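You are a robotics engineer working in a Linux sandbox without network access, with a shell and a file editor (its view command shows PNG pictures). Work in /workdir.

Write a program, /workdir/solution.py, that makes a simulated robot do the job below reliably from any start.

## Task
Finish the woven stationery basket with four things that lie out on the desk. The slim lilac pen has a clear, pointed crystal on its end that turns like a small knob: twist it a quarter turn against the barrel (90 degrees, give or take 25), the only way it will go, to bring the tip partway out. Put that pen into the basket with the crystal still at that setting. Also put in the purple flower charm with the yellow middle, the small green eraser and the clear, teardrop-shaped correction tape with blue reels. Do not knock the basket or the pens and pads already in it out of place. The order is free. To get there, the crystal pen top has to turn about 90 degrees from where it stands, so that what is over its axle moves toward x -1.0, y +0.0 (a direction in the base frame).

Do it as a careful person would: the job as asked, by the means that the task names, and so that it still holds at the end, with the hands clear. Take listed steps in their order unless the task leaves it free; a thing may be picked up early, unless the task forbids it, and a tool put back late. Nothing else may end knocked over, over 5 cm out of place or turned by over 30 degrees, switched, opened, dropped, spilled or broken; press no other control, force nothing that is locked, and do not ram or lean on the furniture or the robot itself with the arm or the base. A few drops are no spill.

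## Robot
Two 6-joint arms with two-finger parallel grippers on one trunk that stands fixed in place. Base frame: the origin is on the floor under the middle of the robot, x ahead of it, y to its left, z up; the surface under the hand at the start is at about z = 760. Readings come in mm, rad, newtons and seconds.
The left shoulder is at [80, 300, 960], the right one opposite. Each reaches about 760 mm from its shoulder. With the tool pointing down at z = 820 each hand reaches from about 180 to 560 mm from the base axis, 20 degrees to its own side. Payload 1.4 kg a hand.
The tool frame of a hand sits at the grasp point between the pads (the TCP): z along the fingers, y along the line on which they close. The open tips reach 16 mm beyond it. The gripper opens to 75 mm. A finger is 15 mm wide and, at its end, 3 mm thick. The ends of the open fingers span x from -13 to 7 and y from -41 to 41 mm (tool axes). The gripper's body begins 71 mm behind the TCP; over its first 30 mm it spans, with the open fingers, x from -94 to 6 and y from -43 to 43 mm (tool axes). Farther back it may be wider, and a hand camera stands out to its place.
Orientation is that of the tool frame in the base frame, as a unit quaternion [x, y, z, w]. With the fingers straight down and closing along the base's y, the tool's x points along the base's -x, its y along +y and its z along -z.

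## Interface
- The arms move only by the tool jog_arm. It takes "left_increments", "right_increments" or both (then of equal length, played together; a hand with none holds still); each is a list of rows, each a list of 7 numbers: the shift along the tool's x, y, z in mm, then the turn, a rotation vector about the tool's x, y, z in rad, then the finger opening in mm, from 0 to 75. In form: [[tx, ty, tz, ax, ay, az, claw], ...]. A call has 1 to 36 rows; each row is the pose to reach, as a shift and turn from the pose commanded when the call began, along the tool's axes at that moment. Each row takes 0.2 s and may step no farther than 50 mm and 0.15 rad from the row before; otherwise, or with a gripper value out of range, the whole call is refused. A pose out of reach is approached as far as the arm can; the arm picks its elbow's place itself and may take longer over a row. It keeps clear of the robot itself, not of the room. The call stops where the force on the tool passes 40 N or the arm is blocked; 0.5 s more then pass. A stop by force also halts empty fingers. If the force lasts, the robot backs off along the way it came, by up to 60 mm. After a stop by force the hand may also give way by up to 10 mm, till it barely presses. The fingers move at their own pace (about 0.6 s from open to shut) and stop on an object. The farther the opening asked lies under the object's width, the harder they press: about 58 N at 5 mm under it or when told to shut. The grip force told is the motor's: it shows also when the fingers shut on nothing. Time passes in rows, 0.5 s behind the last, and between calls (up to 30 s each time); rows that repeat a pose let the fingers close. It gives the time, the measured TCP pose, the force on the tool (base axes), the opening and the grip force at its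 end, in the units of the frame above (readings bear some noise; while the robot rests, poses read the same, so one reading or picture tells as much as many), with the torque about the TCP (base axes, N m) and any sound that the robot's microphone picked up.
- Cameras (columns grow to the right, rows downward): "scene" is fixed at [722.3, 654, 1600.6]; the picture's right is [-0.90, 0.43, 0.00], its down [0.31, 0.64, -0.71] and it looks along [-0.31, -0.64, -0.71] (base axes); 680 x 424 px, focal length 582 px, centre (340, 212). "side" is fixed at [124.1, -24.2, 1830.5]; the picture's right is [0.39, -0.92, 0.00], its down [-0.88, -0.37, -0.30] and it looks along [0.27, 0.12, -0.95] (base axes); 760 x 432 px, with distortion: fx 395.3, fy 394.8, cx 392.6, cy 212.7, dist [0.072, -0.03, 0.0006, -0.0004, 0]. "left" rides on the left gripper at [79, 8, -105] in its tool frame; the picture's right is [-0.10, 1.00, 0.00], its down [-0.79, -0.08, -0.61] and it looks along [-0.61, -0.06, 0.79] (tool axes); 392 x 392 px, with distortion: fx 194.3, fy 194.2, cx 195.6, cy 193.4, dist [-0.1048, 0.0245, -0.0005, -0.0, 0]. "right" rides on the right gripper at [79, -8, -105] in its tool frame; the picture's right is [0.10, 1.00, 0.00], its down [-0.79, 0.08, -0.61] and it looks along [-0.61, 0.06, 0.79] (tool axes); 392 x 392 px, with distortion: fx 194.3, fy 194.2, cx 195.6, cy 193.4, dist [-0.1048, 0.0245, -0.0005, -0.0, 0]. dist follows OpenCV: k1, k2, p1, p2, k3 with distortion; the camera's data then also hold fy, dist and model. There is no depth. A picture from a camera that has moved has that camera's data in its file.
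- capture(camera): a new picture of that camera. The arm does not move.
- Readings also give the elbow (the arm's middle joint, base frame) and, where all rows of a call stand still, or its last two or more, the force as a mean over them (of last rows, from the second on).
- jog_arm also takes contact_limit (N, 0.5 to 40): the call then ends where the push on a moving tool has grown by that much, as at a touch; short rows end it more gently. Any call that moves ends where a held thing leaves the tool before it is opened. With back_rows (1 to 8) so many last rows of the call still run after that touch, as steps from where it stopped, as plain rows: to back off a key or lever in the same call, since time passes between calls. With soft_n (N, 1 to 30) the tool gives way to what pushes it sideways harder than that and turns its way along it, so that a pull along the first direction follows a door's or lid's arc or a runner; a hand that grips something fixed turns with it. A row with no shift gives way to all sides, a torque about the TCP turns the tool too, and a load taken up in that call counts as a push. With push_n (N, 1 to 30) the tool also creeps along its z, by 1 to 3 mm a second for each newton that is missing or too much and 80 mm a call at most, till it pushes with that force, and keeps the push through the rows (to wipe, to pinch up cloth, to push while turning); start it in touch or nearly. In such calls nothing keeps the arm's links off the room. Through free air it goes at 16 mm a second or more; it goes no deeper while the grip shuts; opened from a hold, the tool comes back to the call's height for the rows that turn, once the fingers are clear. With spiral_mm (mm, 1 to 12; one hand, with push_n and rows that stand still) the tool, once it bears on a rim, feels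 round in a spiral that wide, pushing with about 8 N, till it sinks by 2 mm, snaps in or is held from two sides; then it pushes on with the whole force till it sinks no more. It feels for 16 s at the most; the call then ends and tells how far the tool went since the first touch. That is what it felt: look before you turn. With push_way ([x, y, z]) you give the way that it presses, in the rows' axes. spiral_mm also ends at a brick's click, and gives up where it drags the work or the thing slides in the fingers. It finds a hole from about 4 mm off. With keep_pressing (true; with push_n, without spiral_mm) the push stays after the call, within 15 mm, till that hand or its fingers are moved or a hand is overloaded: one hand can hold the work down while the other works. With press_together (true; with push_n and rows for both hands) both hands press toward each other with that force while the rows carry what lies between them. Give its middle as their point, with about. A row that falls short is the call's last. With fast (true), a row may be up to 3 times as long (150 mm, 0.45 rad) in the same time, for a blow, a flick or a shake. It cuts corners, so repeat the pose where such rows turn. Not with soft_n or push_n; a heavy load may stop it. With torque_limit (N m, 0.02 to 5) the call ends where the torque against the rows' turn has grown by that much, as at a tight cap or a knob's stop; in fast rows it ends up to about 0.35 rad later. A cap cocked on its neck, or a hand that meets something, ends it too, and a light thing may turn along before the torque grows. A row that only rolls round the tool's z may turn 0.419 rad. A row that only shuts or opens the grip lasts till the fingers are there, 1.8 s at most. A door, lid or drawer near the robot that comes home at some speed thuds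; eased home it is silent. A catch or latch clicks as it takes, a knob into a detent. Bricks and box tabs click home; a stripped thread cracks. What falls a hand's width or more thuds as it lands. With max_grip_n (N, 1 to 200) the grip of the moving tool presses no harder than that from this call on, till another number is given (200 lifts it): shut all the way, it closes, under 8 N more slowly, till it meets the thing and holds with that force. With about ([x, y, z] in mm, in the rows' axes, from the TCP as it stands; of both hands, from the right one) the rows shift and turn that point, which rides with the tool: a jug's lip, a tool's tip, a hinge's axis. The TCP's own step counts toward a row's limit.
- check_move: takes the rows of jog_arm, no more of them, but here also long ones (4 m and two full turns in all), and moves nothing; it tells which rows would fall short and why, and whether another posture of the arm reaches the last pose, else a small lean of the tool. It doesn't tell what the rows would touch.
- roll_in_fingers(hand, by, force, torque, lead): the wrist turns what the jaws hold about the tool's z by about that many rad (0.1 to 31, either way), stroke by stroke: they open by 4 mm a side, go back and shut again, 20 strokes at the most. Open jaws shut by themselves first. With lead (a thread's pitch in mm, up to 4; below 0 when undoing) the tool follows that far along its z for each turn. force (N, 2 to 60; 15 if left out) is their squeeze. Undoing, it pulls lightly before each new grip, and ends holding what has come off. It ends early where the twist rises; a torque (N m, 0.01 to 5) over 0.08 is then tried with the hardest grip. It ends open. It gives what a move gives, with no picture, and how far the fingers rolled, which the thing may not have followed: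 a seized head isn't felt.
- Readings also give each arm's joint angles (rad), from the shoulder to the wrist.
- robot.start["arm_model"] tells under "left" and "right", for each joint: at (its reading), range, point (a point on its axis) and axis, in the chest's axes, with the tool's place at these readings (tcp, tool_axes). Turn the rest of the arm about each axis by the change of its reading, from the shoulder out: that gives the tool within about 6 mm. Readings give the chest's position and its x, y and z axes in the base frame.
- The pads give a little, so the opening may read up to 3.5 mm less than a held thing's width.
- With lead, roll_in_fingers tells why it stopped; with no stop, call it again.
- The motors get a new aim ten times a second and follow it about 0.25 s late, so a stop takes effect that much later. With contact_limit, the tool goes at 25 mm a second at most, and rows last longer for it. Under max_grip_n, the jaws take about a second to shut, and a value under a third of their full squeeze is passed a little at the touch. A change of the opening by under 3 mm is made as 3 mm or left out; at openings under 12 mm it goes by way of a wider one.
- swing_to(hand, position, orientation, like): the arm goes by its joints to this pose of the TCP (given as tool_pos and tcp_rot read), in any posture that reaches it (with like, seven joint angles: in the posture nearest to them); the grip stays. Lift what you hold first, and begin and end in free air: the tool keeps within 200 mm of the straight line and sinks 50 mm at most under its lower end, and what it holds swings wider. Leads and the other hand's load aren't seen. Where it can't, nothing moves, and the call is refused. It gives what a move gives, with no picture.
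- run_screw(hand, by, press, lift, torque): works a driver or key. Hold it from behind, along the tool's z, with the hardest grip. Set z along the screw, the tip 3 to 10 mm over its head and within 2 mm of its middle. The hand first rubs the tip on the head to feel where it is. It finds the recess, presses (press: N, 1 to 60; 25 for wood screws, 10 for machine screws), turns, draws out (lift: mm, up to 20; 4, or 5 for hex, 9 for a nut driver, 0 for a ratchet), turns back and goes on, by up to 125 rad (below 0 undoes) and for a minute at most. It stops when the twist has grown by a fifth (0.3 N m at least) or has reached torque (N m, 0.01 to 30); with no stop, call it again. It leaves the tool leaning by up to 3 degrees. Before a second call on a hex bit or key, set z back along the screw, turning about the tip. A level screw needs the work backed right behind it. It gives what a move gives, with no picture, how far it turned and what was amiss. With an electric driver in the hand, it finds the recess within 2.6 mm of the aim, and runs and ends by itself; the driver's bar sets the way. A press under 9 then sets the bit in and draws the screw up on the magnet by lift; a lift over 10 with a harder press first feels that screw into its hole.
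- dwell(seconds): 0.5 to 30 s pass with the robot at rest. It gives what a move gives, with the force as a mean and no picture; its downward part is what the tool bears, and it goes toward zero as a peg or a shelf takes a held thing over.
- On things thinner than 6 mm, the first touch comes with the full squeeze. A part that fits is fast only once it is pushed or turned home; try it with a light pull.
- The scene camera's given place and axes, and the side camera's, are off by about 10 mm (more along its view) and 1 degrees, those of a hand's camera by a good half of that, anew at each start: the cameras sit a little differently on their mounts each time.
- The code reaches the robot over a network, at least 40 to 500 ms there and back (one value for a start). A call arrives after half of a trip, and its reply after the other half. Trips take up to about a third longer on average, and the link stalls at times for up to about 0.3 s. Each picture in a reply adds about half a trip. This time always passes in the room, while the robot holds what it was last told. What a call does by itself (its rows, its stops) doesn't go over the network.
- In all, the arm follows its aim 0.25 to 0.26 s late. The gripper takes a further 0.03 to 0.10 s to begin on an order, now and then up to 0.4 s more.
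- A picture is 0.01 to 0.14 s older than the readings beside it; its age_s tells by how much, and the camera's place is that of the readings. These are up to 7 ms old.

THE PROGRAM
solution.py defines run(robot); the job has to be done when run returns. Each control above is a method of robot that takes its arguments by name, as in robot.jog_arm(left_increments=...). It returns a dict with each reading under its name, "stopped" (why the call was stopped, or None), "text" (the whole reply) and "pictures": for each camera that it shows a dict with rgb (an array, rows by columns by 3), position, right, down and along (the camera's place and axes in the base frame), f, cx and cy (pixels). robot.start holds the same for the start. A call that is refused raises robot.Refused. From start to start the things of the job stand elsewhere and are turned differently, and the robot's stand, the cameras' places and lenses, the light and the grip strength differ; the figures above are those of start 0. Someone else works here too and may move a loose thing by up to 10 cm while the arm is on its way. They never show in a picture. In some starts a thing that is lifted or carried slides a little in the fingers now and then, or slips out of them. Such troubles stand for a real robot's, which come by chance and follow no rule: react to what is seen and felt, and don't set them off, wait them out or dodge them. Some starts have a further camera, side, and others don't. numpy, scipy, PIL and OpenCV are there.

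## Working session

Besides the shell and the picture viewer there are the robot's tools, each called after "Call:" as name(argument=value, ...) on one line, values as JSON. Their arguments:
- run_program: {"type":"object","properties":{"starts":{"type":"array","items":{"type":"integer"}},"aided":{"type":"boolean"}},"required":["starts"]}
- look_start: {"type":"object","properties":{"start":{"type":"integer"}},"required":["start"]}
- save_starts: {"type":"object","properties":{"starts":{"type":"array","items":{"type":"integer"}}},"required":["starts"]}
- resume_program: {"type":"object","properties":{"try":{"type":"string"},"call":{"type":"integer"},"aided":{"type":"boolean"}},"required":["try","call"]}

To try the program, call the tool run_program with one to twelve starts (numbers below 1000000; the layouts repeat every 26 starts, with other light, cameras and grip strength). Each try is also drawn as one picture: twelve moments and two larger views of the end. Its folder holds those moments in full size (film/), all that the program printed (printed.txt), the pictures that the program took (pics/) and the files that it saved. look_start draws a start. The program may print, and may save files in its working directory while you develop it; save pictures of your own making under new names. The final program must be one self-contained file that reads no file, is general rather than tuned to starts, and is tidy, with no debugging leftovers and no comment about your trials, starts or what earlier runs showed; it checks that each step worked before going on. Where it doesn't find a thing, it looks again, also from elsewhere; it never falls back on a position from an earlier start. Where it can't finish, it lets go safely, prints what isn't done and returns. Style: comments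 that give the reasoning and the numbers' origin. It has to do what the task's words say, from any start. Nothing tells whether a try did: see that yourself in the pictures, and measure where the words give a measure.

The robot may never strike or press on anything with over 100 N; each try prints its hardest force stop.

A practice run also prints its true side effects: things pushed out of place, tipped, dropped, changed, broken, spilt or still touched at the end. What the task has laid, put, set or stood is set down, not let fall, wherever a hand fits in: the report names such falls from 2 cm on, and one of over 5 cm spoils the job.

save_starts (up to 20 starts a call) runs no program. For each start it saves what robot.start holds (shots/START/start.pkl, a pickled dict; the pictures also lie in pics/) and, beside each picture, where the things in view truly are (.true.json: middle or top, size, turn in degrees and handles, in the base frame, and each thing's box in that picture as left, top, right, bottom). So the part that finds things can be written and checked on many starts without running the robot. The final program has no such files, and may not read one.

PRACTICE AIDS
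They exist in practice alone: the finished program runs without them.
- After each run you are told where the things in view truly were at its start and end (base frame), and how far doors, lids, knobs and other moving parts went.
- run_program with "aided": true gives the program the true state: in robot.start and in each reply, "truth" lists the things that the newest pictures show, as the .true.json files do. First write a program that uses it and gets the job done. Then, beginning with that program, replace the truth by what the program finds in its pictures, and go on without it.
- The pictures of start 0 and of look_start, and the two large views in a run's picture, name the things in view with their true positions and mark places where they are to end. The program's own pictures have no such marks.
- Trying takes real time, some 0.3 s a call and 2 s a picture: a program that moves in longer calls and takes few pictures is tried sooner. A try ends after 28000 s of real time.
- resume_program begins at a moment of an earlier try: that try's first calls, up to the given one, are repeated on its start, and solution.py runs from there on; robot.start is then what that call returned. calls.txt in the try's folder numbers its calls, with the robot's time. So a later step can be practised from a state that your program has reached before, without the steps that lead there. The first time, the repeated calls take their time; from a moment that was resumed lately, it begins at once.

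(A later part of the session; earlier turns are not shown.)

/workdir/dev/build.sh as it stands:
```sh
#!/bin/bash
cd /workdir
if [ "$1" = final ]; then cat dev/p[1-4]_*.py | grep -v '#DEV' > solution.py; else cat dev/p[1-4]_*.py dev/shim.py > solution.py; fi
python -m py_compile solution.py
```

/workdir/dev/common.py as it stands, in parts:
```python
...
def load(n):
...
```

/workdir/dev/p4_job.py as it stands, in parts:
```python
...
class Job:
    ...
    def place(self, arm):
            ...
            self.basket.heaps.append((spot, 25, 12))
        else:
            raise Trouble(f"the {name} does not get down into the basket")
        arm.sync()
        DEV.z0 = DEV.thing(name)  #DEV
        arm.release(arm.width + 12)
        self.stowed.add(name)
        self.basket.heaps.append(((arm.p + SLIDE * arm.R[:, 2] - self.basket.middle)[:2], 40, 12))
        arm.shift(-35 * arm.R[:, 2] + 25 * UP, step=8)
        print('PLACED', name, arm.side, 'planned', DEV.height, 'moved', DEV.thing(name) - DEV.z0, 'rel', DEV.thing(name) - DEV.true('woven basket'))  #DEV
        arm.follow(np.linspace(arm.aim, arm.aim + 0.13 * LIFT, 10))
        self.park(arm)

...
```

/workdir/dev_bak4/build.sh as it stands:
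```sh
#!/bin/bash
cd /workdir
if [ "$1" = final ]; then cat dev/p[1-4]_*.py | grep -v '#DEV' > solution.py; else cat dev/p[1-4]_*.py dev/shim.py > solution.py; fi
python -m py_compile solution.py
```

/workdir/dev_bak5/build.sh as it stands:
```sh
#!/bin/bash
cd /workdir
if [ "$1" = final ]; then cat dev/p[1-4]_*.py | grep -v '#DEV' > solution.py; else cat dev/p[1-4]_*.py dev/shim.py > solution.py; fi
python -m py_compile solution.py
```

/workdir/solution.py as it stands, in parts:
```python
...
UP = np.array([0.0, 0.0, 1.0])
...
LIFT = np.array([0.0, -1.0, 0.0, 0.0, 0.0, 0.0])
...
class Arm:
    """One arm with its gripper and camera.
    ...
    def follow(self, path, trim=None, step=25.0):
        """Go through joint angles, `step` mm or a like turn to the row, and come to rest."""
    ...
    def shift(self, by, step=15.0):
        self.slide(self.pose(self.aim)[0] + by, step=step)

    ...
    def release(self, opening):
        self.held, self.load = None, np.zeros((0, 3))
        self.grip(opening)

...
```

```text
truly, parts that move: crystal pen top turns from 0 (shut) to 180 (open) degrees: 0 at the start, 0 to 91.9 on the way, 91.9 at the end; correction tape takeup reel turns from 0 (shut) to 360 (open) degrees: -0 at the start, -0 to -0 on the way, -0 at the end; correction tape supply reel turns from 0 (shut) to 360 (open) degrees: -0 at the start, -0 to -0 on the way, -0 at the end; grey floral bag clip lever turns from 0 (shut) to 20 (open) degrees: -0 at the start, -0 to -0 on the way, -0 at the end; ink pad lid turns from 0 (shut) to 178 (open) degrees: -0 at the start, -0 to -0 on the way, -0 at the end; lemon print bag clip lever turns from 0 (shut) to 20 (open) degrees: -0 at the start, -0 to -0 on the way, -0 at the end; label maker power key slides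 from 0 (shut) to 2 (open) mm: -0 at the start, -0 to -0 on the way, -0 at the end; biscuit clip lever turns from 0 (shut) to 16 (open) degrees: -0 at the start, -0 to -0 on the way, -0 at the end

start 138: the program ran to its end; ended at 510 s after 278 calls; force stops 0; side effects: none; picture: runs/037_start138/film.png
truly, at the start (base frame, mm): lilac crystal pen middle [330.0, -73.0, 764.0], turned 0.0 degrees; crystal pen top middle [331.0, -161.0, 766.0], turned to 0.0 degrees (shut 0.0, open 180.0); woven basket middle [683.0, -5.0, 809.0], turned -90.0 degrees; flower charm middle [387.0, 87.0, 766.0], turned -113.0 degrees; marbled eraser middle [308.0, 364.0, 765.0], turned 39.0 degrees; correction tape middle [275.0, -277.0, 766.0], turned -136.0 degrees; correction tape takeup reel middle [276.0, -278.0, 765.0], turned to -0.0 degrees (shut 0.0, open 360.0); correction tape supply reel middle [263.0, -265.0, 765.0], turned to -0.0 degrees (shut 0.0, open 360.0); order pad middle [585.0, 340.0, 764.0], turned -86.0 degrees; floral pocket mirror middle [541.0, 155.0, 765.0], turned -130.0 degrees; cream note card middle [540.0, 490.0, 761.0], turned -90.0 degrees; grey floral bag clip lever middle [570.0, 68.0, 781.0], turned to -0.0 degrees (shut 0.0, open 20.0); long marker cap middle [571.0, -68.0, 775.0], turned 83.0 degrees; grey floral bag clip middle [572.0, 70.0, 775.0], turned -55.0 degrees; empty tape core middle [700.0, -300.0, 767.0], turned -90.0 degrees; pink flower magnet middle [638.0, 98.0, 783.0], turned -90.0 degrees
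truly, at the end (base frame, mm): lilac crystal pen middle [654.0, -98.0, 784.0], turned 167.0 degrees; crystal pen top middle [665.0, -13.0, 803.0], turned to 91.3 degrees (shut 0.0, open 180.0); woven basket middle [683.0, -5.0, 809.0], turned -90.0 degrees; flower charm middle [650.0, -45.0, 783.0], turned -104.0 degrees; marbled eraser middle [642.0, -12.0, 791.0], turned 150.0 degrees; correction tape middle [697.0, 13.0, 780.0], turned -148.0 degrees; cream note card middle [540.0, 490.0, 761.0], turned -90.0 degrees; order pad middle [585.0, 340.0, 764.0], turned -86.0 degrees; paper flower middle [590.0, 585.0, 760.0], turned -80.0 degrees; floral pocket mirror middle [541.0, 155.0, 765.0], turned -130.0 degrees; green note card middle [640.0, 490.0, 761.0], turned -90.0 degrees; ink pad lid middle [534.0, 680.0, 775.0], turned to -0.0 degrees (shut 0.0, open 178.0); ink pad middle [534.0, 680.0, 767.0], turned -90.0 degrees; blue card offcut middle [610.0, -620.0, 760.0], turned -28.0 degrees; empty tape core middle [700.0, -300.0, 767.0], turned -90.0 degrees; label maker power key middle [737.0, -442.0, 801.0], slid to -0.0 (shut 0.0, open 2.0)
truly, parts that move: crystal pen top turns from 0 (shut) to 180 (open) degrees: 0 at the start, 0 to 91.3 on the way, 91.3 at the end; correction tape takeup reel turns from 0 (shut) to 360 (open) degrees: -0 at the start, -0 to -0 on the way, 0 at the end; correction tape supply reel turns from 0 (shut) to 360 (open) degrees: -0 at the start, -0 to -0 on the way, 0 at the end; grey floral bag clip lever turns from 0 (shut) to 20 (open) degrees: -0 at the start, -0 to -0 on the way, -0 at the end; ink pad lid turns from 0 (shut) to 178 (open) degrees: -0 at the start, -0 to -0 on the way, -0 at the end; lemon print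 bag clip lever turns from 0 (shut) to 20 (open) degrees: -0 at the start, -0 to -0 on the way, -0 at the end; biscuit clip lever turns from 0 (shut) to 16 (open) degrees: -0 at the start, -0 to -0 on the way, -0 at the end; rainbow pocket notebook cover turns from 0 (shut) to 175 (open) degrees: -0 at the start, -0 to -0 on the way, -0 at the end

start 139: the program ran to its end; ended at 580 s after 299 calls; force stops 0; side effects: none; picture: runs/037_start139/film.png
truly, at the start (base frame, mm): lilac crystal pen middle [330.0, -23.0, 764.0], turned 0.0 degrees; crystal pen top middle [331.0, -111.0, 766.0], turned to 0.0 degrees (shut 0.0, open 180.0); woven basket middle [683.0, 45.0, 809.0], turned -90.0 degrees; flower charm middle [382.0, 132.0, 766.0], turned -23.0 degrees; marbled eraser middle [411.0, 350.0, 765.0], turned 19.0 degrees; correction tape middle [258.0, -240.0, 766.0], turned 11.0 degrees; correction tape supply reel middle [262.0, -257.0, 765.0], turned to -0.0 degrees (shut 0.0, open 360.0); correction tape takeup reel middle [258.0, -238.0, 765.0], turned to -0.0 degrees (shut 0.0, open 360.0); floral pocket mirror middle [541.0, 205.0, 765.0], turned -130.0 degrees; order pad middle [585.0, 390.0, 764.0], turned -86.0 degrees; grey floral bag clip lever middle [570.0, 118.0, 781.0], turned to -0.0 degrees (shut 0.0, open 20.0); grey floral bag clip middle [572.0, 120.0, 775.0], turned -55.0 degrees; lemon print bag clip lever middle [577.0, 82.0, 781.0], turned to -0.0 degrees (shut 0.0, open 20.0); pink flower magnet middle [638.0, 148.0, 783.0], turned -90.0 degrees; cream note card middle [540.0, 540.0, 761.0], turned -90.0 degrees; lemon print bag clip middle [580.0, 83.0, 775.0], turned -69.0 degrees
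truly, at the end (base frame, mm): lilac crystal pen middle [703.0, 69.0, 785.0], turned -5.0 degrees; crystal pen top middle [695.0, -19.0, 785.0], turned to 94.6 degrees (shut 0.0, open 180.0); woven basket middle [683.0, 45.0, 809.0], turned -90.0 degrees; flower charm middle [633.0, 5.0, 783.0], turned 100.0 degrees; marbled eraser middle [616.0, 24.0, 792.0], turned 168.0 degrees; correction tape middle [695.0, 66.0, 775.0], turned -141.0 degrees; order pad middle [585.0, 390.0, 764.0], turned -86.0 degrees; cream note card middle [540.0, 540.0, 761.0], turned -90.0 degrees; floral pocket mirror middle [541.0, 205.0, 765.0], turned -130.0 degrees; blue card offcut middle [610.0, -570.0, 760.0], turned -28.0 degrees; green note card middle [640.0, 540.0, 761.0], turned -90.0 degrees; paper flower middle [590.0, 635.0, 760.0], turned -80.0 degrees; grey floral bag clip lever middle [569.0, 118.0, 781.0], turned to -0.0 degrees (shut 0.0, open 20.0); grey floral bag clip middle [571.0, 120.0, 775.0], turned -55.0 degrees; box lid middle [570.0, -710.0, 857.0], turned -90.0 degrees; gift box middle [570.0, -710.0, 808.0], turned -90.0 degrees
truly, parts that move: crystal pen top turns from 0 (shut) to 180 (open) degrees: 0 at the start, 0 to 94.6 on the way, 94.6 at the end; correction tape supply reel turns from 0 (shut) to 360 (open) degrees: -0 at the start, -0 to -0 on the way, -0 at the end; correction tape takeup reel turns from 0 (shut) to 360 (open) degrees: -0 at the start, -0 to -0 on the way, -0 at the end; grey floral bag clip lever turns from 0 (shut) to 20 (open) degrees: -0 at the start, -0 to -0 on the way, -0 at the end; lemon print bag clip lever turns from 0 (shut) to 20 (open) degrees: -0 at the start, -0 to -0 on the way, -0 at the end; label maker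 power key slides from 0 (shut) to 2 (open) mm: -0 at the start, -0 to -0 on the way, -0 at the end; biscuit clip lever turns from 0 (shut) to 16 (open) degrees: -0 at the start, -0 to -0 on the way, -0 at the end; ink pad lid turns from 0 (shut) to 178 (open) degrees: -0 at the start, -0 to -0 on the way, -0 at the end
```

```bash
cd /workdir && for n in $(seq 128 139); do echo "== $n: $(cat runs/037_start$n/printed.txt | paste -sd' ')"; done; cat runs/037_start133/calls.txt | awk '{printf "%s:%s:%s ", $1,$2,substr($4,1,3)}' | fold -w 220
```

```text
== 128: 
== 129: 
== 130: 
== 131: 
== 132: 
== 133: 
== 134: 
== 135: 
== 136: 
== 137: 
== 138: 
== 139: 
1:0.8:swi 2:1.6:swi 3:2.3:swi 4:4.3:jog 5:5.1:swi 6:7.1:jog 7:7.1:cap 8:8.4:swi 9:11.0:jog 10:11.0:cap 11:11.8:swi 12:14.0:jog 13:14.1:cap 14:14.9:swi 15:16.7:jog 16:16.8:cap 17:18.9:swi 18:23.0:jog 19:23.8:swi 20:26.4:j
og 21:26.5:cap 22:27.3:swi 23:29.5:jog 24:29.6:cap 25:30.4:swi 26:32.1:jog 27:32.2:cap 28:34.3:swi 29:38.5:jog 30:39.3:swi 31:40.5:jog 32:40.5:cap 33:41.6:swi 34:43.6:jog 35:43.7:cap 36:44.7:swi 37:46.7:jog 38:46.7:cap 3
9:47.7:swi 40:50.5:jog 41:52.5:jog 42:53.4:swi 43:58.1:jog 44:58.2:cap 45:60.2:jog 46:61.2:jog 47:61.3:cap 48:62.5:jog 49:63.5:jog 50:63.5:cap 51:64.7:jog 52:65.7:jog 53:67.7:jog 54:70.7:jog 55:73.6:jog 56:76.8:jog 57:78
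.6:jog 58:82.1:swi 59:86.4:jog 60:87.4:jog 61:89.8:jog 62:92.8:jog 63:95.7:jog 64:96.5:swi 65:98.3:jog 66:100.5:jog 67:102.1:jog 68:102.9:swi 69:107.8:jog 70:108.6:swi 71:110.0:jog 72:110.1:cap 73:111.2:swi 74:112.4:jog 
75:114.4:jog 76:115.2:swi 77:118.2:jog 78:118.2:cap 79:120.2:jog 80:121.2:jog 81:122.2:jog 82:123.1:jog 83:123.2:cap 84:124.1:swi 85:126.1:jog 86:126.2:cap 87:128.1:jog 88:129.0:jog 89:129.1:cap 90:130.4:jog 91:132.4:jog
 92:135.4:jog 93:138.4:jog 94:141.6:jog 95:143.3:jog 96:146.0:swi 97:150.4:jog 98:154.8:jog 99:155.8:jog 100:156.8:jog 101:157.7:jog 102:160.1:jog 103:163.1:jog 104:166.1:jog 105:166.9:swi 106:168.8:jog 107:171.2:jog 108
:172.8:jog 109:173.6:swi 110:179.6:jog 111:180.4:swi 112:181.6:jog 113:181.6:cap 114:182.7:swi 115:183.9:jog 116:185.7:jog 117:186.5:swi 118:190.3:jog 119:190.4:cap 120:193.7:jog 121:194.7:jog 122:195.7:jog 123:196.7:jog
 124:196.7:cap 125:198.2:jog 126:199.2:jog 127:200.2:jog 128:201.2:jog 129:201.2:cap 130:202.4:jog 131:203.3:jog 132:204.3:jog 133:205.3:jog 134:207.3:jog 135:210.3:jog 136:213.2:jog 137:217.0:jog 138:218.8:jog 139:223.0
:swi 140:226.8:jog 141:230.6:jog 142:231.5:jog 143:232.5:jog 144:234.9:jog 145:237.9:jog 146:240.8:jog 147:241.6:swi 148:243.6:jog 149:245.8:jog 150:247.5:jog 151:248.3:swi 152:253.9:jog 153:254.7:swi 154:256.0:jog 155:2
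56.1:cap 156:257.1:swi 157:259.1:jog 158:259.2:cap 159:260.3:swi 160:262.1:jog 161:264.1:jog 162:264.8:swi 163:269.4:jog 164:269.5:cap 165:271.4:jog 166:272.4:jog 167:273.3:jog 168:273.4:cap 169:274.5:jog 170:275.5:jog 1
71:276.4:jog 172:276.5:cap 173:277.6:jog 174:278.6:jog 175:280.6:jog 176:283.5:jog 177:286.5:jog 178:288.5:jog 179:290.3:jog 180:291.1:swi 181:294.9:jog 182:298.4:jog 183:298.5:cap 184:300.5:jog 185:301.3:swi 186:305.8:j
og 187:310.6:jog 188:311.6:jog 189:311.7:cap 190:315.1:jog 191:316.1:jog 192:316.1:cap 193:319.6:jog 194:320.5:jog 195:321.5:jog 196:322.5:jog 197:322.6:cap 198:326.0:jog 199:327.0:jog 200:328.0:jog 201:329.0:jog 202:329
.0:cap 203:331.1:jog 204:332.1:jog 205:333.0:jog 206:334.0:jog 207:334.1:cap 208:339.1:jog 209:340.1:jog 210:340.2:cap 211:345.2:jog 212:346.2:jog 213:346.2:cap 214:350.1:jog 215:353.7:jog 216:355.8:jog 217:358.8:jog 218
:361.8:jog 219:364.8:jog 220:367.7:jog 221:371.0:jog 222:373.0:jog 223:374.8:jog 224:375.6:swi 225:379.9:jog 226:381.8:swi 227:386.6:jog 228:391.4:jog 229:392.4:jog 230:393.3:jog 231:394.3:jog 232:395.7:jog 233:397.9:jog
 234:399.2:jog 235:402.9:jog 236:405.9:jog 237:406.7:swi 238:408.7:jog 239:411.1:jog 240:412.7:jog 241:413.5:swi 242:419.7:jog 243:420.5:swi 244:421.9:jog 245:421.9:cap 246:423.5:swi 247:425.5:jog 248:425.6:cap 249:427.3
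:swi 250:429.5:jog 251:429.6:cap 252:431.3:swi 253:433.3:jog 254:433.3:cap 255:435.3:swi 256:439.3:jog 257:440.1:swi 258:441.5:jog 259:441.5:cap 260:443.3:swi 261:445.3:jog 262:445.4:cap 263:447.1:swi 264:449.3:jog 265:4
49.4:cap 266:451.0:swi 267:453.2:jog 268:453.3:cap 269:454.9:swi 270:458.9:jog 271:459.7:swi 272:460.5:swi 273:461.5:jog 274:462.2:swi 275:463.0:swi 276:464.0:jog 
```

View /workdir/runs/037_start133/film.png

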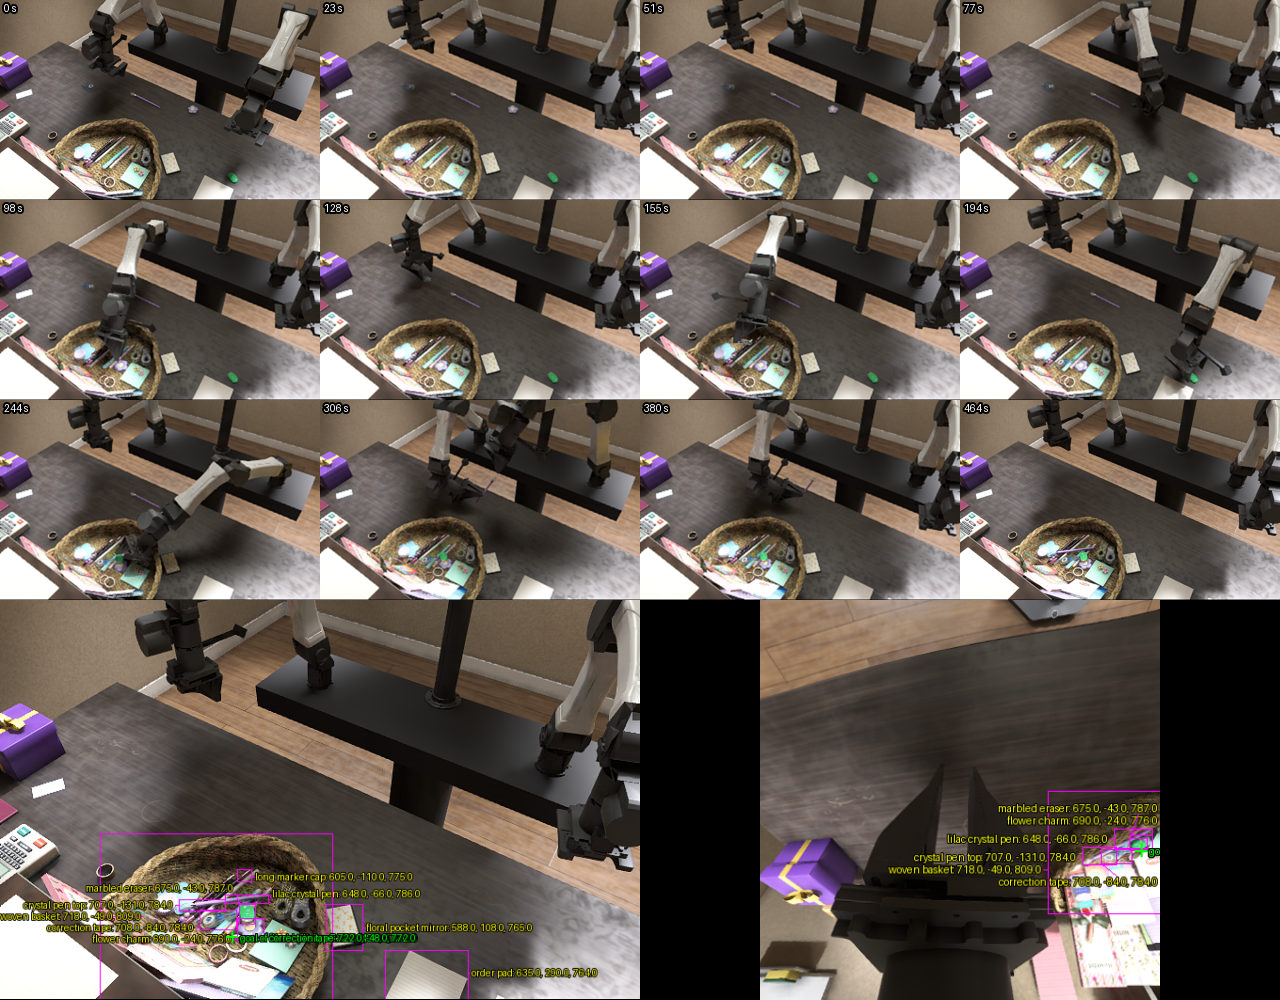

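```bash
cd /workdir/dev && cat > t58.py <<'E'
from common import *
for d in sorted(glob.glob('/workdir/runs/*')):
    f=d+'/log.pkl'
    if not os.path.exists(f) or os.path.basename(d)<'019': continue
    L=pickle.load(open(f,'rb'))
    if len(L[0])!=4: continue
    last=None
    for i,(name,kw,r,tag) in enumerate(L):
        for t in r.get('truth',[]) or []:
            if t['name']=='woven basket':
                c=np.array(t['centre'])
                if last is not None and np.linalg.norm(c-last)>1.5:
                    side='left' if 'left_increments' in kw or kw.get('hand')=='left' else 'right'
                    print(os.path.basename(d),i,last,c-last,side,tag[-40:],np.round(r[side+'_tool_pos']))
                last=c
E
python t58.py
```

```text
030_start105 137 [733. -55. 809.] [-3.  0.  0.] left tempt>stow>place>shift>slide>follow>send [660. -52. 843.]
```

```bash
cd /workdir/dev && cat > t59.py <<'E'
from common import *
from scipy.spatial.transform import Rotation
np.set_printoptions(precision=0,suppress=True,linewidth=200)
for d in sorted(glob.glob('/workdir/runs/03[0-6]*')):
    f=d+'/log.pkl'
    if not os.path.exists(f): continue
    L=pickle.load(open(f,'rb'))
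    for i,(name,kw,r,tag) in enumerate(L):
        if 'place>shift' in tag:
            side='left' if 'left_increments' in kw else 'right';k=side+'_tool_pos'
            p0=np.array(L[i-1][2][k]);R=Rotation.from_quat(L[i-1][2][side+'_tcp_rot']).as_matrix()
            cmd=R@np.array(kw[side+'_increments'][-1][:3]);act=np.array(r[k])-p0
            sh=np.array([60,300 if side=='left' else -300]);u=(p0[:2]-sh);reach=np.linalg.norm(u);u/=reach
            g=lambda v:np.array([v[:2]@u,v[2]])
            print(os.path.basename(d)[:3],os.path.basename(d)[9:],side[0],round(reach),'dip',round(np.degrees(np.arcsin(-R[2,2]))),'sync',g(np.array(L[i-2][2][k])-L[i-3][2][k]),'release',g(p0-L[i-2][2][k]),'cmd',g(cmd),'act',g(act),'F',g(np.array(L[i-1][2][side+'_force'])),g(np.array(r[side+'_force'])))
E
python t59.py
```

```text
030 100 l 708 dip 39 sync [1. 1.] release [3. 5.] cmd [-28.  47.] act [-30.  35.] F [1. 0.] [12. -3.]
030 100 r 740 dip 32 sync [1. 2.] release [2. 6.] cmd [-29.  43.] act [-30.  30.] F [4. 1.] [12. -2.]
030 100 l 692 dip 44 sync [1. 1.] release [3. 5.] cmd [-26.  49.] act [-26.  38.] F [1. 1.] [ 4. -0.]
030 100 r 646 dip 62 sync [0. 1.] release [4. 4.] cmd [-18.  55.] act [-21.  43.] F [8. 2.] [-0. -2.]
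030 104 l 641 dip 61 sync [0. 1.] release [5. 4.] cmd [-18.  55.] act [-21.  44.] F [7. 0.] [ 8. -0.]
030 104 r 719 dip 40 sync [1. 2.] release [3. 5.] cmd [-27.  47.] act [-31.  30.] F [-1. -0.] [ 9. -1.]
030 104 l 626 dip 66 sync [-0.  1.] release [ 0. -2.] cmd [-14.  57.] act [-15.  48.] F [5. 1.] [ 3. -2.]
030 104 l 696 dip 27 sync [0. 2.] release [2. 4.] cmd [-32.  40.] act [-35.  25.] F [1. 1.] [ 6. -2.]
030 105 r 682 dip 48 sync [2. 1.] release [3. 5.] cmd [-25.  50.] act [-28.  35.] F [8. 0.] [ 7. -1.]
030 105 r 672 dip 49 sync [0. 2.] release [2. 2.] cmd [-24.  51.] act [-26.  39.] F [2. 0.] [ 8. -0.]
030 105 l 724 dip 35 sync [0. 2.] release [3. 4.] cmd [-29.  45.] act [-29.  37.] F [-3. -0.] [ 7. -2.]
030 105 r 639 dip 60 sync [1. 1.] release [4. 4.] cmd [-19.  55.] act [-22.  40.] F [-2. -0.] [ 4. -0.]
030 68 l 715 dip 38 sync [1. 2.] release [3. 5.] cmd [-29.  46.] act [-33.  29.] F [-1. -0.] [ 7. -1.]
030 68 r 717 dip 36 sync [1. 2.] release [-1. -1.] cmd [-27.  46.] act [-29.  33.] F [-3.  0.] [ 8. -1.]
030 68 l 707 dip 41 sync [1. 1.] release [3. 4.] cmd [-28.  47.] act [-32.  33.] F [ 3. -1.] [ 7. -1.]
030 68 r 665 dip 56 sync [-1.  1.] release [5. 4.] cmd [-20.  54.] act [-23.  40.] F [0. 1.] [ 6. -0.]
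032 117 r 599 dip 65 sync [-0.  1.] release [5. 3.] cmd [-15.  56.] act [-19.  41.] F [1. 0.] [ 1. -2.]
032 117 r 585 dip 67 sync [0. 1.] release [ 0. -0.] cmd [-13.  57.] act [-13.  48.] F [0. 1.] [ 1. -1.]
032 117 l 635 dip 66 sync [0. 3.] release [-0. -4.] cmd [-14.  57.] act [-14.  49.] F [ 5. -0.] [ 8. -0.]
032 117 r 600 dip 61 sync [1. 1.] release [3. 3.] cmd [-18.  55.] act [-19.  45.] F [2. 0.] [ 6. -1.]
032 121 l 733 dip 29 sync [1. 2.] release [1. 6.] cmd [-31.  42.] act [-32.  27.] F [-5.  1.] [12. -1.]
032 121 r 724 dip 33 sync [1. 2.] release [-1. -1.] cmd [-27.  44.] act [-30.  31.] F [-0. -1.] [12. -2.]
032 121 l 731 dip 31 sync [0. 3.] release [1. 1.] cmd [-29.  43.] act [-33.  27.] F [4. 0.] [ 7. -2.]
032 121 r 637 dip 60 sync [0. 1.] release [5. 4.] cmd [-19.  55.] act [-22.  42.] F [ 3. -0.] [ 5. -2.]
034 117 r 618 dip 65 sync [1. 2.] release [4. 2.] cmd [-16.  56.] act [-18.  45.] F [6. 1.] [9. 0.]
035 121 r 721 dip 32 sync [1. 2.] release [-0. -1.] cmd [-28.  44.] act [-30.  30.] F [ 3. -0.] [ 9. -2.]
036 1 l 726 dip 31 sync [0. 2.] release [3. 5.] cmd [-31.  42.] act [-35.  25.] F [ 3. -1.] [ 9. -1.]
036 1 r 733 dip 30 sync [1. 1.] release [-1. -1.] cmd [-28.  42.] act [-31.  29.] F [ 0. -0.] [10. -1.]
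036 1 l 726 dip 32 sync [0. 2.] release [3. 4.] cmd [-30.  43.] act [-34.  25.] F [-0. -0.] [ 8. -2.]
036 1 r 640 dip 60 sync [1. 1.] release [4. 5.] cmd [-19.  55.] act [-21.  43.] F [-2. -0.] [ 6. -0.]
036 22 l 713 dip 39 sync [0. 2.] release [3. 4.] cmd [-28.  47.] act [-29.  32.] F [-2.  1.] [ 7. -2.]
036 22 r 748 dip 26 sync [1. 3.] release [1. 8.] cmd [-32.  40.] act [-33.  22.] F [-9.  2.] [11. -2.]
036 22 l 704 dip 43 sync [1. 1.] release [3. 5.] cmd [-26.  48.] act [-28.  35.] F [ 1. -0.] [ 0. -1.]
036 22 r 644 dip 62 sync [0. 1.] release [4. 4.] cmd [-17.  56.] act [-20.  42.] F [ 5. -0.] [ 1. -1.]
036 8 l 686 dip 51 sync [2. 2.] release [1. 3.] cmd [-23.  52.] act [-24.  38.] F [3. 0.] [13. -2.]
036 8 r 696 dip 41 sync [0. 2.] release [0. 0.] cmd [-26.  48.] act [-28.  34.] F [-0.  0.] [ 4. -0.]
036 8 l 662 dip 55 sync [1. 2.] release [2. 2.] cmd [-20.  53.] act [-22.  42.] F [2. 0.] [ 7. -2.]
036 8 r 627 dip 67 sync [0. 0.] release [3. 4.] cmd [-15.  57.] act [-17.  45.] F [ 0. -1.] [ 6. -0.]
```

```bash
cd /workdir/dev && cat > t60.py <<'E'
from common import *
from scipy.spatial.transform import Rotation
import sys
np.set_printoptions(precision=0,suppress=True,linewidth=200)
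N=['flower charm','correction tape supply reel','marbled eraser','lilac crystal pen']
rows=[]
for d in sorted(glob.glob('/workdir/runs/'+sys.argv[1])):
    f=d+'/log.pkl'
    if not os.path.exists(f): continue
    L=pickle.load(open(f,'rb'))
    for i,(name,kw,r,tag) in enumerate(L):
        if 'place>release' in tag and r.get('truth'):
            side='left' if 'left_increments' in kw else 'right';k=side+'_tool_pos'
            p0=np.array(L[i-1][2][k]);R=Rotation.from_quat(L[i-1][2][side+'_tcp_rot']).as_matrix()
            T=lambda j:{t['name']:np.array(t['centre']) for t in L[j][2]['truth']}
            t=T(i-1);c=[n for n in N if n in t]
            if not c: continue
            n=min(c,key=lambda n:np.linalg.norm(t[n]-p0))
            js=[j for j in range(i-1,i+5) if 'place' in L[j][3] and 'park' not in L[j][3]]
            b=[T(j).get('woven basket') for j in js];b=[x for x in b if x is not None]
            rows.append((round(np.degrees(np.arcsin(-R[2,2]))),os.path.basename(d)[:3],os.path.basename(d)[9:],side[0],n[:9],[int(T(j)[n][2]) for j in js if n in T(j)],(b[-1]-b[0])[:2] if b else ''))
for r in sorted(rows,key=lambda r:r[0]):
    if r[0]<42 or len(rows)<20: print(*r)
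E
python t60.py '0[23][0-6]*'
```

```text
21 021 30 r correctio [796, 784, 784, 784] [0. 0.]
21 023 42 l lilac cry [801, 782, 782, 782] [0. 0.]
24 021 48 r correctio [806, 784, 782, 782] [0. 0.]
24 022 74 r correctio [806, 782, 783, 783] [0. 0.]
25 021 22 r correctio [805, 782, 782, 782] [0. 0.]
25 021 22 r lilac cry [801, 795, 786, 786] [0. 0.]
25 021 48 r lilac cry [796, 794, 784, 784] [0. 0.]
26 022 56 r correctio [793, 779, 775] [0. 0.]
26 036 22 r correctio [795, 782, 782, 782] [0. 0.]
28 030 104 l lilac cry [789, 789, 776, 776] [0. 0.]
29 021 30 r lilac cry [797, 781, 781, 781] [0. 0.]
29 021 38 r lilac cry [799, 784, 784, 784] [0. 0.]
29 036 1 r correctio [805, 787, 785, 785] [0. 0.]
30 020 22 l lilac cry [804, 777, 777, 777] [0. 0.]
30 032 121 l flower ch [805, 783, 782, 782] [0. 0.]
31 032 121 l marbled e [794, 784, 782, 782] [0. 0.]
32 035 121 r correctio [792, 783, 783, 783] [0. 0.]
32 036 1 l flower ch [803, 781, 781, 781] [0. 0.]
33 021 38 r correctio [798, 775, 775] [0. 0.]
33 022 56 l flower ch [805, 783, 783, 783] [0. 0.]
33 030 100 r correctio [789, 778, 778, 778] [0. 0.]
33 032 121 r correctio [804, 784, 784, 784] [0. 0.]
33 036 1 l marbled e [800, 788, 787, 787] [0. 0.]
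35 023 36 r correctio [804, 796, 796, 796] [0. 0.]
36 021 48 l flower ch [801, 782, 780, 780] [0. 0.]
36 022 56 l marbled e [796, 787, 785, 785] [0. 0.]
36 022 74 l flower ch [802, 782, 781, 781] [0. 0.]
36 023 37 r correctio [801, 790, 790, 790] [0. 0.]
36 030 68 r correctio [795, 775, 775, 775] [0. 0.]
37 021 30 l flower ch [806, 786, 783, 783] [0. 0.]
37 021 38 l flower ch [806, 783, 783, 783] [0. 0.]
37 022 42 r correctio [797, 775, 775, 775] [0. 0.]
37 023 42 r correctio [798, 775, 775, 775] [0. 0.]
37 030 105 l marbled e [795, 795, 791, 791] [-3.  0.]
38 020 20 l marbled e [796, 784, 784, 784] [0. 0.]
39 021 22 l marbled e [793, 788, 784, 784] [0. 0.]
39 030 68 l flower ch [808, 783, 783, 783] [0. 0.]
40 020 22 r correctio [791, 778, 778, 778] [0. 0.]
40 021 22 l flower ch [800, 782, 782, 782] [0. 0.]
40 022 29 l marbled e [796, 783, 782, 782] [0. 0.]
40 022 42 l flower ch [803, 782, 782, 782] [0. 0.]
40 022 42 l marbled e [798, 788, 788, 788] [0. 0.]
40 022 74 l marbled e [797, 789, 785, 785] [0. 0.]
40 023 42 l flower ch [802, 782, 782, 782] [0. 0.]
40 030 100 l flower ch [800, 782, 782, 782] [0. 0.]
41 020 23 r lilac cry [788, 781, 781, 781] [0. 0.]
41 021 48 l marbled e [789, 783, 782, 782] [0. 0.]
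41 030 104 r correctio [801, 778, 777, 777] [0. 0.]
41 036 22 l flower ch [801, 782, 782, 782] [0. 0.]
41 036 8 r correctio [803, 778, 778, 778] [0. 0.]
```

```bash
cd /workdir && python - <<'E'
import sys; sys.path.insert(0,'dev'); from sub import sub
sub('p4_job.py','''        arm.shift(-35 * arm.R[:, 2] + 25 * UP, step=8)
''','''        # The shoulder lags by 0.02 rad. It goes first, or the hand would drag at the rim.
        arm.follow((arm.aim + 0.03 * LIFT)[None])
        arm.shift(-35 * arm.R[:, 2] + 15 * UP, step=8)
''')
E
dev/build.sh final && cat >> solution.py <<'E'

def run(robot):
    def show(tag, r):
        T = {t['name']: t['centre'] for t in r.get('truth', [])}
        print(tag, np.round(r['left_tool_pos']), T.get('woven basket'), T.get('marbled eraser'))
    show('start', robot.start)
    jog = robot.jog_arm
    class P:
        start = robot.start; Refused = robot.Refused; swing_to = staticmethod(robot.swing_to)
        def jog_arm(s, **k):
            r = jog(**k); show('jog', r); return r
    arm = Arm(P(), 'left')
    arm.release(arm.width + 12)
    arm.follow((arm.aim + 0.03 * LIFT)[None])
    arm.shift(-35 * arm.R[:, 2] + 15 * UP, step=8)
    arm.follow(np.linspace(arm.aim, arm.aim + 0.13 * LIFT, 10))
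    show('end', robot.capture(camera='scene') | {'left_tool_pos': arm.p})
E
```

```text
(no output)
```

Call:
resume_program(try="037_start133", call=146, aided=true)

```text
start 133: the program ran to its end; ended at 248 s after 6 calls; force stops 0; side effects: none; picture: runs/038_start133/film.png
truly, at the start (base frame, mm): lilac crystal pen middle [380.0, -123.0, 764.0], turned 0.0 degrees; crystal pen top middle [381.0, -211.0, 766.0], turned to 0.0 degrees (shut 0.0, open 180.0); woven basket middle [733.0, -55.0, 809.0], turned -90.0 degrees; flower charm middle [315.0, 45.0, 766.0], turned 166.0 degrees; marbled eraser middle [519.0, 318.0, 765.0], turned -25.0 degrees; correction tape middle [458.0, -453.0, 766.0], turned -155.0 degrees; correction tape supply reel middle [450.0, -438.0, 765.0], turned to -0.0 degrees (shut 0.0, open 360.0); correction tape takeup reel middle [458.0, -455.0, 765.0], turned to -0.0 degrees (shut 0.0, open 360.0); cream note card middle [590.0, 440.0, 761.0], turned -90.0 degrees; order pad middle [635.0, 290.0, 764.0], turned -86.0 degrees; floral pocket mirror middle [591.0, 105.0, 765.0], turned -130.0 degrees; long marker cap middle [621.0, -118.0, 775.0], turned 83.0 degrees; white pencil middle [675.0, -113.0, 774.0], turned 83.0 degrees; green note card middle [690.0, 440.0, 761.0], turned -90.0 degrees; black twin marker middle [686.0, -126.0, 775.0], turned 83.0 degrees; paper flower middle [640.0, 535.0, 760.0], turned -80.0 degrees
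truly, at the end (base frame, mm): lilac crystal pen middle [380.0, -123.0, 764.0], turned 0.0 degrees; crystal pen top middle [381.0, -211.0, 766.0], turned to 0.0 degrees (shut 0.0, open 180.0); woven basket middle [733.0, -55.0, 809.0], turned -90.0 degrees; flower charm middle [704.0, -31.0, 776.0], turned 124.0 degrees; marbled eraser middle [689.0, -50.0, 787.0], turned 140.0 degrees; correction tape middle [724.0, -90.0, 784.0], turned 46.0 degrees; lemon print bag clip lever middle [628.0, -19.0, 781.0], turned to -0.0 degrees (shut 0.0, open 20.0); floral click pen middle [670.0, -59.0, 774.0], turned 87.0 degrees; teal highlighter middle [688.0, -72.0, 776.0], turned 87.0 degrees; lemon print bag clip middle [630.0, -18.0, 775.0], turned -69.0 degrees; yellow flower magnet middle [686.0, 24.0, 783.0], turned -90.0 degrees; grey floral bag clip lever middle [619.0, 18.0, 781.0], turned to -0.0 degrees (shut 0.0, open 20.0); correction tape takeup reel middle [723.0, -88.0, 784.0], turned to 0.0 degrees (shut 0.0, open 360.0); giant paper clip middle [684.0, -90.0, 771.0], turned -90.0 degrees; white pencil middle [675.0, -113.0, 774.0], turned 83.0 degrees; grey floral bag clip middle [621.0, 20.0, 775.0], turned -55.0 degrees
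truly, parts that move: crystal pen top turns from 0 (shut) to 180 (open) degrees: 0 at the start, 0 to 0 on the way, 0 at the end; correction tape supply reel turns from 0 (shut) to 360 (open) degrees: -0 at the start, -0 to -0 on the way, 0 at the end; correction tape takeup reel turns from 0 (shut) to 360 (open) degrees: -0 at the start, -0 to -0 on the way, 0 at the end; ink pad lid turns from 0 (shut) to 178 (open) degrees: -0 at the start, -0 to -0 on the way, -0 at the end; grey floral bag clip lever turns from 0 (shut) to 20 (open) degrees: -0 at the start, -0 to -0 on the way, -0 at the end; lemon print bag clip lever turns from 0 (shut) to 20 (open) degrees: -0 at the start, -0 to -0 on the way, -0 at the end; label maker power key slides from 0 (shut) to 2 (open) mm: -0 at the start, -0 to -0 on the way, -0 at the end; label maker print key slides from 0 (shut) to 2 (open) mm: -0 at the start, -0 to -0 on the way, -0 at the end
start [678. -45. 794.] [733.0, -55.0, 809.0] [681.0, -48.0, 794.0]
jog [680. -45. 797.] [733.0, -55.0, 809.0] [689.0, -50.0, 787.0]
jog [679. -46. 798.] [733.0, -55.0, 809.0] [689.0, -50.0, 787.0]
jog [656. -34. 841.] [733.0, -55.0, 809.0] [689.0, -50.0, 787.0]
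jog [665. -37. 928.] [733.0, -55.0, 809.0] [689.0, -50.0, 787.0]
end [665. -37. 928.] [733.0, -55.0, 809.0] [689.0, -50.0, 787.0]
```

```bash
cd /workdir && python - <<'E'
import sys; sys.path.insert(0,'dev'); from sub import sub
sub('p4_job.py','''        # The shoulder lags by 0.02 rad. It goes first, or the hand would drag at the rim.
''','''        # The shoulder lags by up to 0.03 rad. It goes first, or the hand would drag at the rim.
''')
E
dev/build.sh final; grep -c DEV solution.py; awk 'length>100' solution.py; grep -c "^def run" solution.py; cp solution.py dev/final_v4.py; diff dev/final_v3.py solution.py
```

```text
0
1
907c907,909
<         arm.shift(-35 * arm.R[:, 2] + 25 * UP, step=8)
---
>         # The shoulder lags by up to 0.03 rad. It goes first, or the hand would drag at the rim.
>         arm.follow((arm.aim + 0.03 * LIFT)[None])
>         arm.shift(-35 * arm.R[:, 2] + 15 * UP, step=8)
```

Call:
run_program(starts=[140,141,142,143,144,145,146,147,148,149,150,151])

```text
start 140: the program ran to its end; ended at 479 s after 303 calls; force stops 0; side effects: none; picture: runs/039_start140/film.png
truly, at the start (base frame, mm): lilac crystal pen middle [380.0, -23.0, 764.0], turned 0.0 degrees; crystal pen top middle [381.0, -111.0, 766.0], turned to 0.0 degrees (shut 0.0, open 180.0); woven basket middle [733.0, 45.0, 809.0], turned -90.0 degrees; flower charm middle [364.0, 198.0, 766.0], turned 40.0 degrees; marbled eraser middle [297.0, 307.0, 765.0], turned 97.0 degrees; correction tape middle [501.0, -280.0, 766.0], turned 46.0 degrees; correction tape takeup reel middle [500.0, -278.0, 765.0], turned to -0.0 degrees (shut 0.0, open 360.0); correction tape supply reel middle [513.0, -291.0, 765.0], turned to -0.0 degrees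 (shut 0.0, open 360.0); floral pocket mirror middle [591.0, 205.0, 765.0], turned -130.0 degrees; order pad middle [635.0, 390.0, 764.0], turned -86.0 degrees; grey floral bag clip lever middle [620.0, 118.0, 781.0], turned to -0.0 degrees (shut 0.0, open 20.0); grey floral bag clip middle [622.0, 120.0, 775.0], turned -55.0 degrees; lemon print bag clip lever middle [627.0, 82.0, 781.0], turned to -0.0 degrees (shut 0.0, open 20.0); cream note card middle [590.0, 540.0, 761.0], turned -90.0 degrees; lemon print bag clip middle [630.0, 83.0, 775.0], turned -69.0 degrees; pink flower magnet middle [688.0, 148.0, 783.0], turned -90.0 degrees
truly, at the end (base frame, mm): lilac crystal pen middle [671.0, 12.0, 791.0], turned 135.0 degrees; crystal pen top middle [734.0, 72.0, 780.0], turned to 88.7 degrees (shut 0.0, open 180.0); woven basket middle [733.0, 45.0, 809.0], turned -90.0 degrees; flower charm middle [735.0, 3.0, 778.0], turned 109.0 degrees; marbled eraser middle [697.0, 12.0, 780.0], turned 148.0 degrees; correction tape middle [725.0, -25.0, 788.0], turned -125.0 degrees; cream note card middle [590.0, 540.0, 761.0], turned -90.0 degrees; order pad middle [635.0, 390.0, 764.0], turned -86.0 degrees; floral pocket mirror middle [591.0, 205.0, 765.0], turned -130.0 degrees; blue card offcut middle [660.0, -570.0, 760.0], turned -28.0 degrees; green note card middle [690.0, 540.0, 761.0], turned -90.0 degrees; paper flower middle [640.0, 635.0, 760.0], turned -80.0 degrees; box lid middle [620.0, -710.0, 857.0], turned -90.0 degrees; grey floral bag clip lever middle [619.0, 118.0, 781.0], turned to -0.0 degrees (shut 0.0, open 20.0); grey floral bag clip middle [621.0, 120.0, 775.0], turned -55.0 degrees; gift box middle [620.0, -710.0, 808.0], turned -90.0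 degrees
truly, parts that move: crystal pen top turns from 0 (shut) to 180 (open) degrees: 0 at the start, 0 to 88.7 on the way, 88.7 at the end; correction tape takeup reel turns from 0 (shut) to 360 (open) degrees: -0 at the start, -0 to -0 on the way, 0 at the end; correction tape supply reel turns from 0 (shut) to 360 (open) degrees: -0 at the start, -0 to -0 on the way, 0 at the end; grey floral bag clip lever turns from 0 (shut) to 20 (open) degrees: -0 at the start, -0 to -0 on the way, -0 at the end; lemon print bag clip lever turns from 0 (shut) to 20 (open) degrees: -0 at the start, -0 to -0 on the way, -0 at the end; label maker power key slides from 0 (shut) to 2 (open) mm: -0 at the start, -0 to -0 on the way, -0 at the end; ink pad lid turns from 0 (shut) to 178 (open) degrees: -0 at the start, -0 to -0 on the way, -0 at the end; tie-dye memo pad cover turns from 0 (shut) to 190 (open) degrees: -0 at the start, -0 to -0 on the way, -0 at the end
Trouble: the pen is out of the right arm's reach.

start 141: the program ran to its end; ended at 533 s after 299 calls; force stops 0; side effects: none; picture: runs/039_start141/film.png
truly, at the start (base frame, mm): lilac crystal pen middle [380.0, -23.0, 764.0], turned 0.0 degrees; crystal pen top middle [381.0, -111.0, 766.0], turned to 0.0 degrees (shut 0.0, open 180.0); woven basket middle [733.0, 45.0, 809.0], turned -90.0 degrees; flower charm middle [409.0, 186.0, 766.0], turned 10.0 degrees; marbled eraser middle [492.0, 443.0, 765.0], turned -28.0 degrees; correction tape middle [435.0, -384.0, 766.0], turned 161.0 degrees; correction tape supply reel middle [441.0, -368.0, 765.0], turned to -0.0 degrees (shut 0.0, open 360.0); correction tape takeup reel middle [434.0, -386.0, 765.0], turned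 to 0.0 degrees (shut 0.0, open 360.0); floral pocket mirror middle [591.0, 205.0, 765.0], turned -130.0 degrees; order pad middle [635.0, 390.0, 764.0], turned -86.0 degrees; grey floral bag clip lever middle [620.0, 118.0, 781.0], turned to -0.0 degrees (shut 0.0, open 20.0); grey floral bag clip middle [622.0, 120.0, 775.0], turned -55.0 degrees; lemon print bag clip lever middle [627.0, 82.0, 781.0], turned to -0.0 degrees (shut 0.0, open 20.0); lemon print bag clip middle [630.0, 83.0, 775.0], turned -69.0 degrees; cream note card middle [590.0, 540.0, 761.0], turned -90.0 degrees; pink flower magnet middle [688.0, 148.0, 783.0], turned -90.0 degrees
truly, at the end (base frame, mm): lilac crystal pen middle [677.0, 11.0, 791.0], turned 156.0 degrees; crystal pen top middle [735.0, 76.0, 780.0], turned to 87.3 degrees (shut 0.0, open 180.0); woven basket middle [733.0, 45.0, 809.0], turned -90.0 degrees; flower charm middle [730.0, 5.0, 778.0], turned 63.0 degrees; marbled eraser middle [699.0, 4.0, 783.0], turned -38.0 degrees; correction tape middle [738.0, -40.0, 787.0], turned -138.0 degrees; cream note card middle [590.0, 540.0, 761.0], turned -90.0 degrees; order pad middle [635.0, 390.0, 764.0], turned -86.0 degrees; floral pocket mirror middle [591.0, 205.0, 765.0], turned -130.0 degrees; blue card offcut middle [660.0, -570.0, 760.0], turned -28.0 degrees; green note card middle [690.0, 540.0, 761.0], turned -90.0 degrees; paper flower middle [640.0, 635.0, 760.0], turned -80.0 degrees; grey floral bag clip lever middle [619.0, 118.0, 781.0], turned to -0.0 degrees (shut 0.0, open 20.0); box lid middle [620.0, -710.0, 857.0], turned -90.0 degrees; grey floral bag clip middle [621.0, 120.0, 775.0], turned -55.0 degrees; ink pad lid middle [584.0, 730.0, 775.0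], turned to -0.0 degrees (shut 0.0, open 178.0)
truly, parts that move: crystal pen top turns from 0 (shut) to 180 (open) degrees: 0 at the start, 0 to 87.3 on the way, 87.3 at the end; correction tape supply reel turns from 0 (shut) to 360 (open) degrees: -0 at the start, -0 to -0 on the way, -0 at the end; correction tape takeup reel turns from 0 (shut) to 360 (open) degrees: 0 at the start, 0 to 0 on the way, 0 at the end; grey floral bag clip lever turns from 0 (shut) to 20 (open) degrees: -0 at the start, -0 to -0 on the way, -0 at the end; lemon print bag clip lever turns from 0 (shut) to 20 (open) degrees: -0 at the start, -0 to -0 on the way, -0 at the end; label maker power key slides from 0 (shut) to 2 (open) mm: -0 at the start, -0 to -0 on the way, -0 at the end; ink pad lid turns from 0 (shut) to 178 (open) degrees: -0 at the start, -0 to -0 on the way, -0 at the end; tie-dye memo pad cover turns from 0 (shut) to 190 (open) degrees: -0 at the start, -0 to -0 on the way, -0 at the end
Trouble: stopped in row 6 (left hand): the held thing left the tool; the commanded pose is now the measured one.

start 142: the program ran to its end; ended at 521 s after 306 calls; force stops 0; side effects: none; picture: runs/039_start142/film.png
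truly, at the start (base frame, mm): lilac crystal pen middle [380.0, -73.0, 764.0], turned 0.0 degrees; crystal pen top middle [381.0, -161.0, 766.0], turned to 0.0 degrees (shut 0.0, open 180.0); woven basket middle [733.0, -5.0, 809.0], turned -90.0 degrees; flower charm middle [309.0, 228.0, 766.0], turned -172.0 degrees; marbled eraser middle [484.0, 208.0, 765.0], turned -7.0 degrees; correction tape middle [468.0, -169.0, 766.0], turned -26.0 degrees; correction tape supply reel middle [460.0, -184.0, 765.0], turned to -0.0 degrees (shut 0.0, open 360.0); correction tape takeup reel middle [469.0, -167.0, 765.0], turned to -0.0 degrees (shut 0.0, open 360.0); order pad middle [635.0, 340.0, 764.0], turned -86.0 degrees; floral pocket mirror middle [591.0, 155.0, 765.0], turned -130.0 degrees; cream note card middle [590.0, 490.0, 761.0], turned -90.0 degrees; long marker cap middle [621.0, -68.0, 775.0], turned 83.0 degrees; grey floral bag clip lever middle [620.0, 68.0, 781.0], turned to -0.0 degrees (shut 0.0, open 20.0); grey floral bag clip middle [622.0, 70.0, 775.0], turned -55.0 degrees; pink flower magnet middle [688.0, 98.0, 783.0], turned -90.0 degrees; lemon print bag clip lever middle [627.0, 32.0, 781.0], turned to -0.0 degrees (shut 0.0, open 20.0)
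truly, at the end (base frame, mm): lilac crystal pen middle [751.0, 35.0, 777.0], turned 165.0 degrees; crystal pen top middle [702.0, -37.0, 788.0], turned to 90.7 degrees (shut 0.0, open 180.0); woven basket middle [733.0, -5.0, 809.0], turned -90.0 degrees; flower charm middle [717.0, -54.0, 782.0], turned -128.0 degrees; marbled eraser middle [704.0, 8.0, 779.0], turned 127.0 degrees; correction tape middle [754.0, 20.0, 783.0], turned 58.0 degrees; cream note card middle [590.0, 490.0, 761.0], turned -90.0 degrees; order pad middle [635.0, 340.0, 764.0], turned -86.0 degrees; floral pocket mirror middle [591.0, 155.0, 765.0], turned -130.0 degrees; paper flower middle [640.0, 585.0, 760.0], turned -80.0 degrees; green note card middle [690.0, 490.0, 761.0], turned -90.0 degrees; ink pad lid middle [584.0, 680.0, 775.0], turned to -0.0 degrees (shut 0.0, open 178.0); ink pad middle [584.0, 680.0, 767.0], turned -90.0 degrees; blue card offcut middle [660.0, -620.0, 760.0], turned -28.0 degrees
truly, parts that move: crystal pen top turns from 0 (shut) to 180 (open) degrees: 0 at the start, 0 to 90.7 on the way, 90.7 at the end; correction tape supply reel turns from 0 (shut) to 360 (open) degrees: -0 at the start, -1.8 to -0 on the way, -1.8 at the end; correction tape takeup reel turns from 0 (shut) to 360 (open) degrees: -0 at the start, -0.1 to -0 on the way, -0.1 at the end; grey floral bag clip lever turns from 0 (shut) to 20 (open) degrees: -0 at the start, -0 to -0 on the way, -0 at the end; lemon print bag clip lever turns from 0 (shut) to 20 (open) degrees: -0 at the start, -0 to -0 on the way, -0 at the end; ink pad lid turns from 0 (shut) to 178 (open) degrees: -0 at the start, -0 to -0 on the way, -0 at the end; tie-dye memo pad cover turns from 0 (shut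) to 190 (open) degrees: -0 at the start, -0 to -0 on the way, -0 at the end; rainbow pocket notebook cover turns from 0 (shut) to 175 (open) degrees: -0 at the start, -0 to -0 on the way, -0 at the end
Trouble: stopped in row 6 (right hand): the held thing left the tool; the commanded pose is now the measured one.

start 143: the program ran to its end; ended at 882 s after 603 calls; force stops 0; side effects: none; picture: runs/039_start143/film.png
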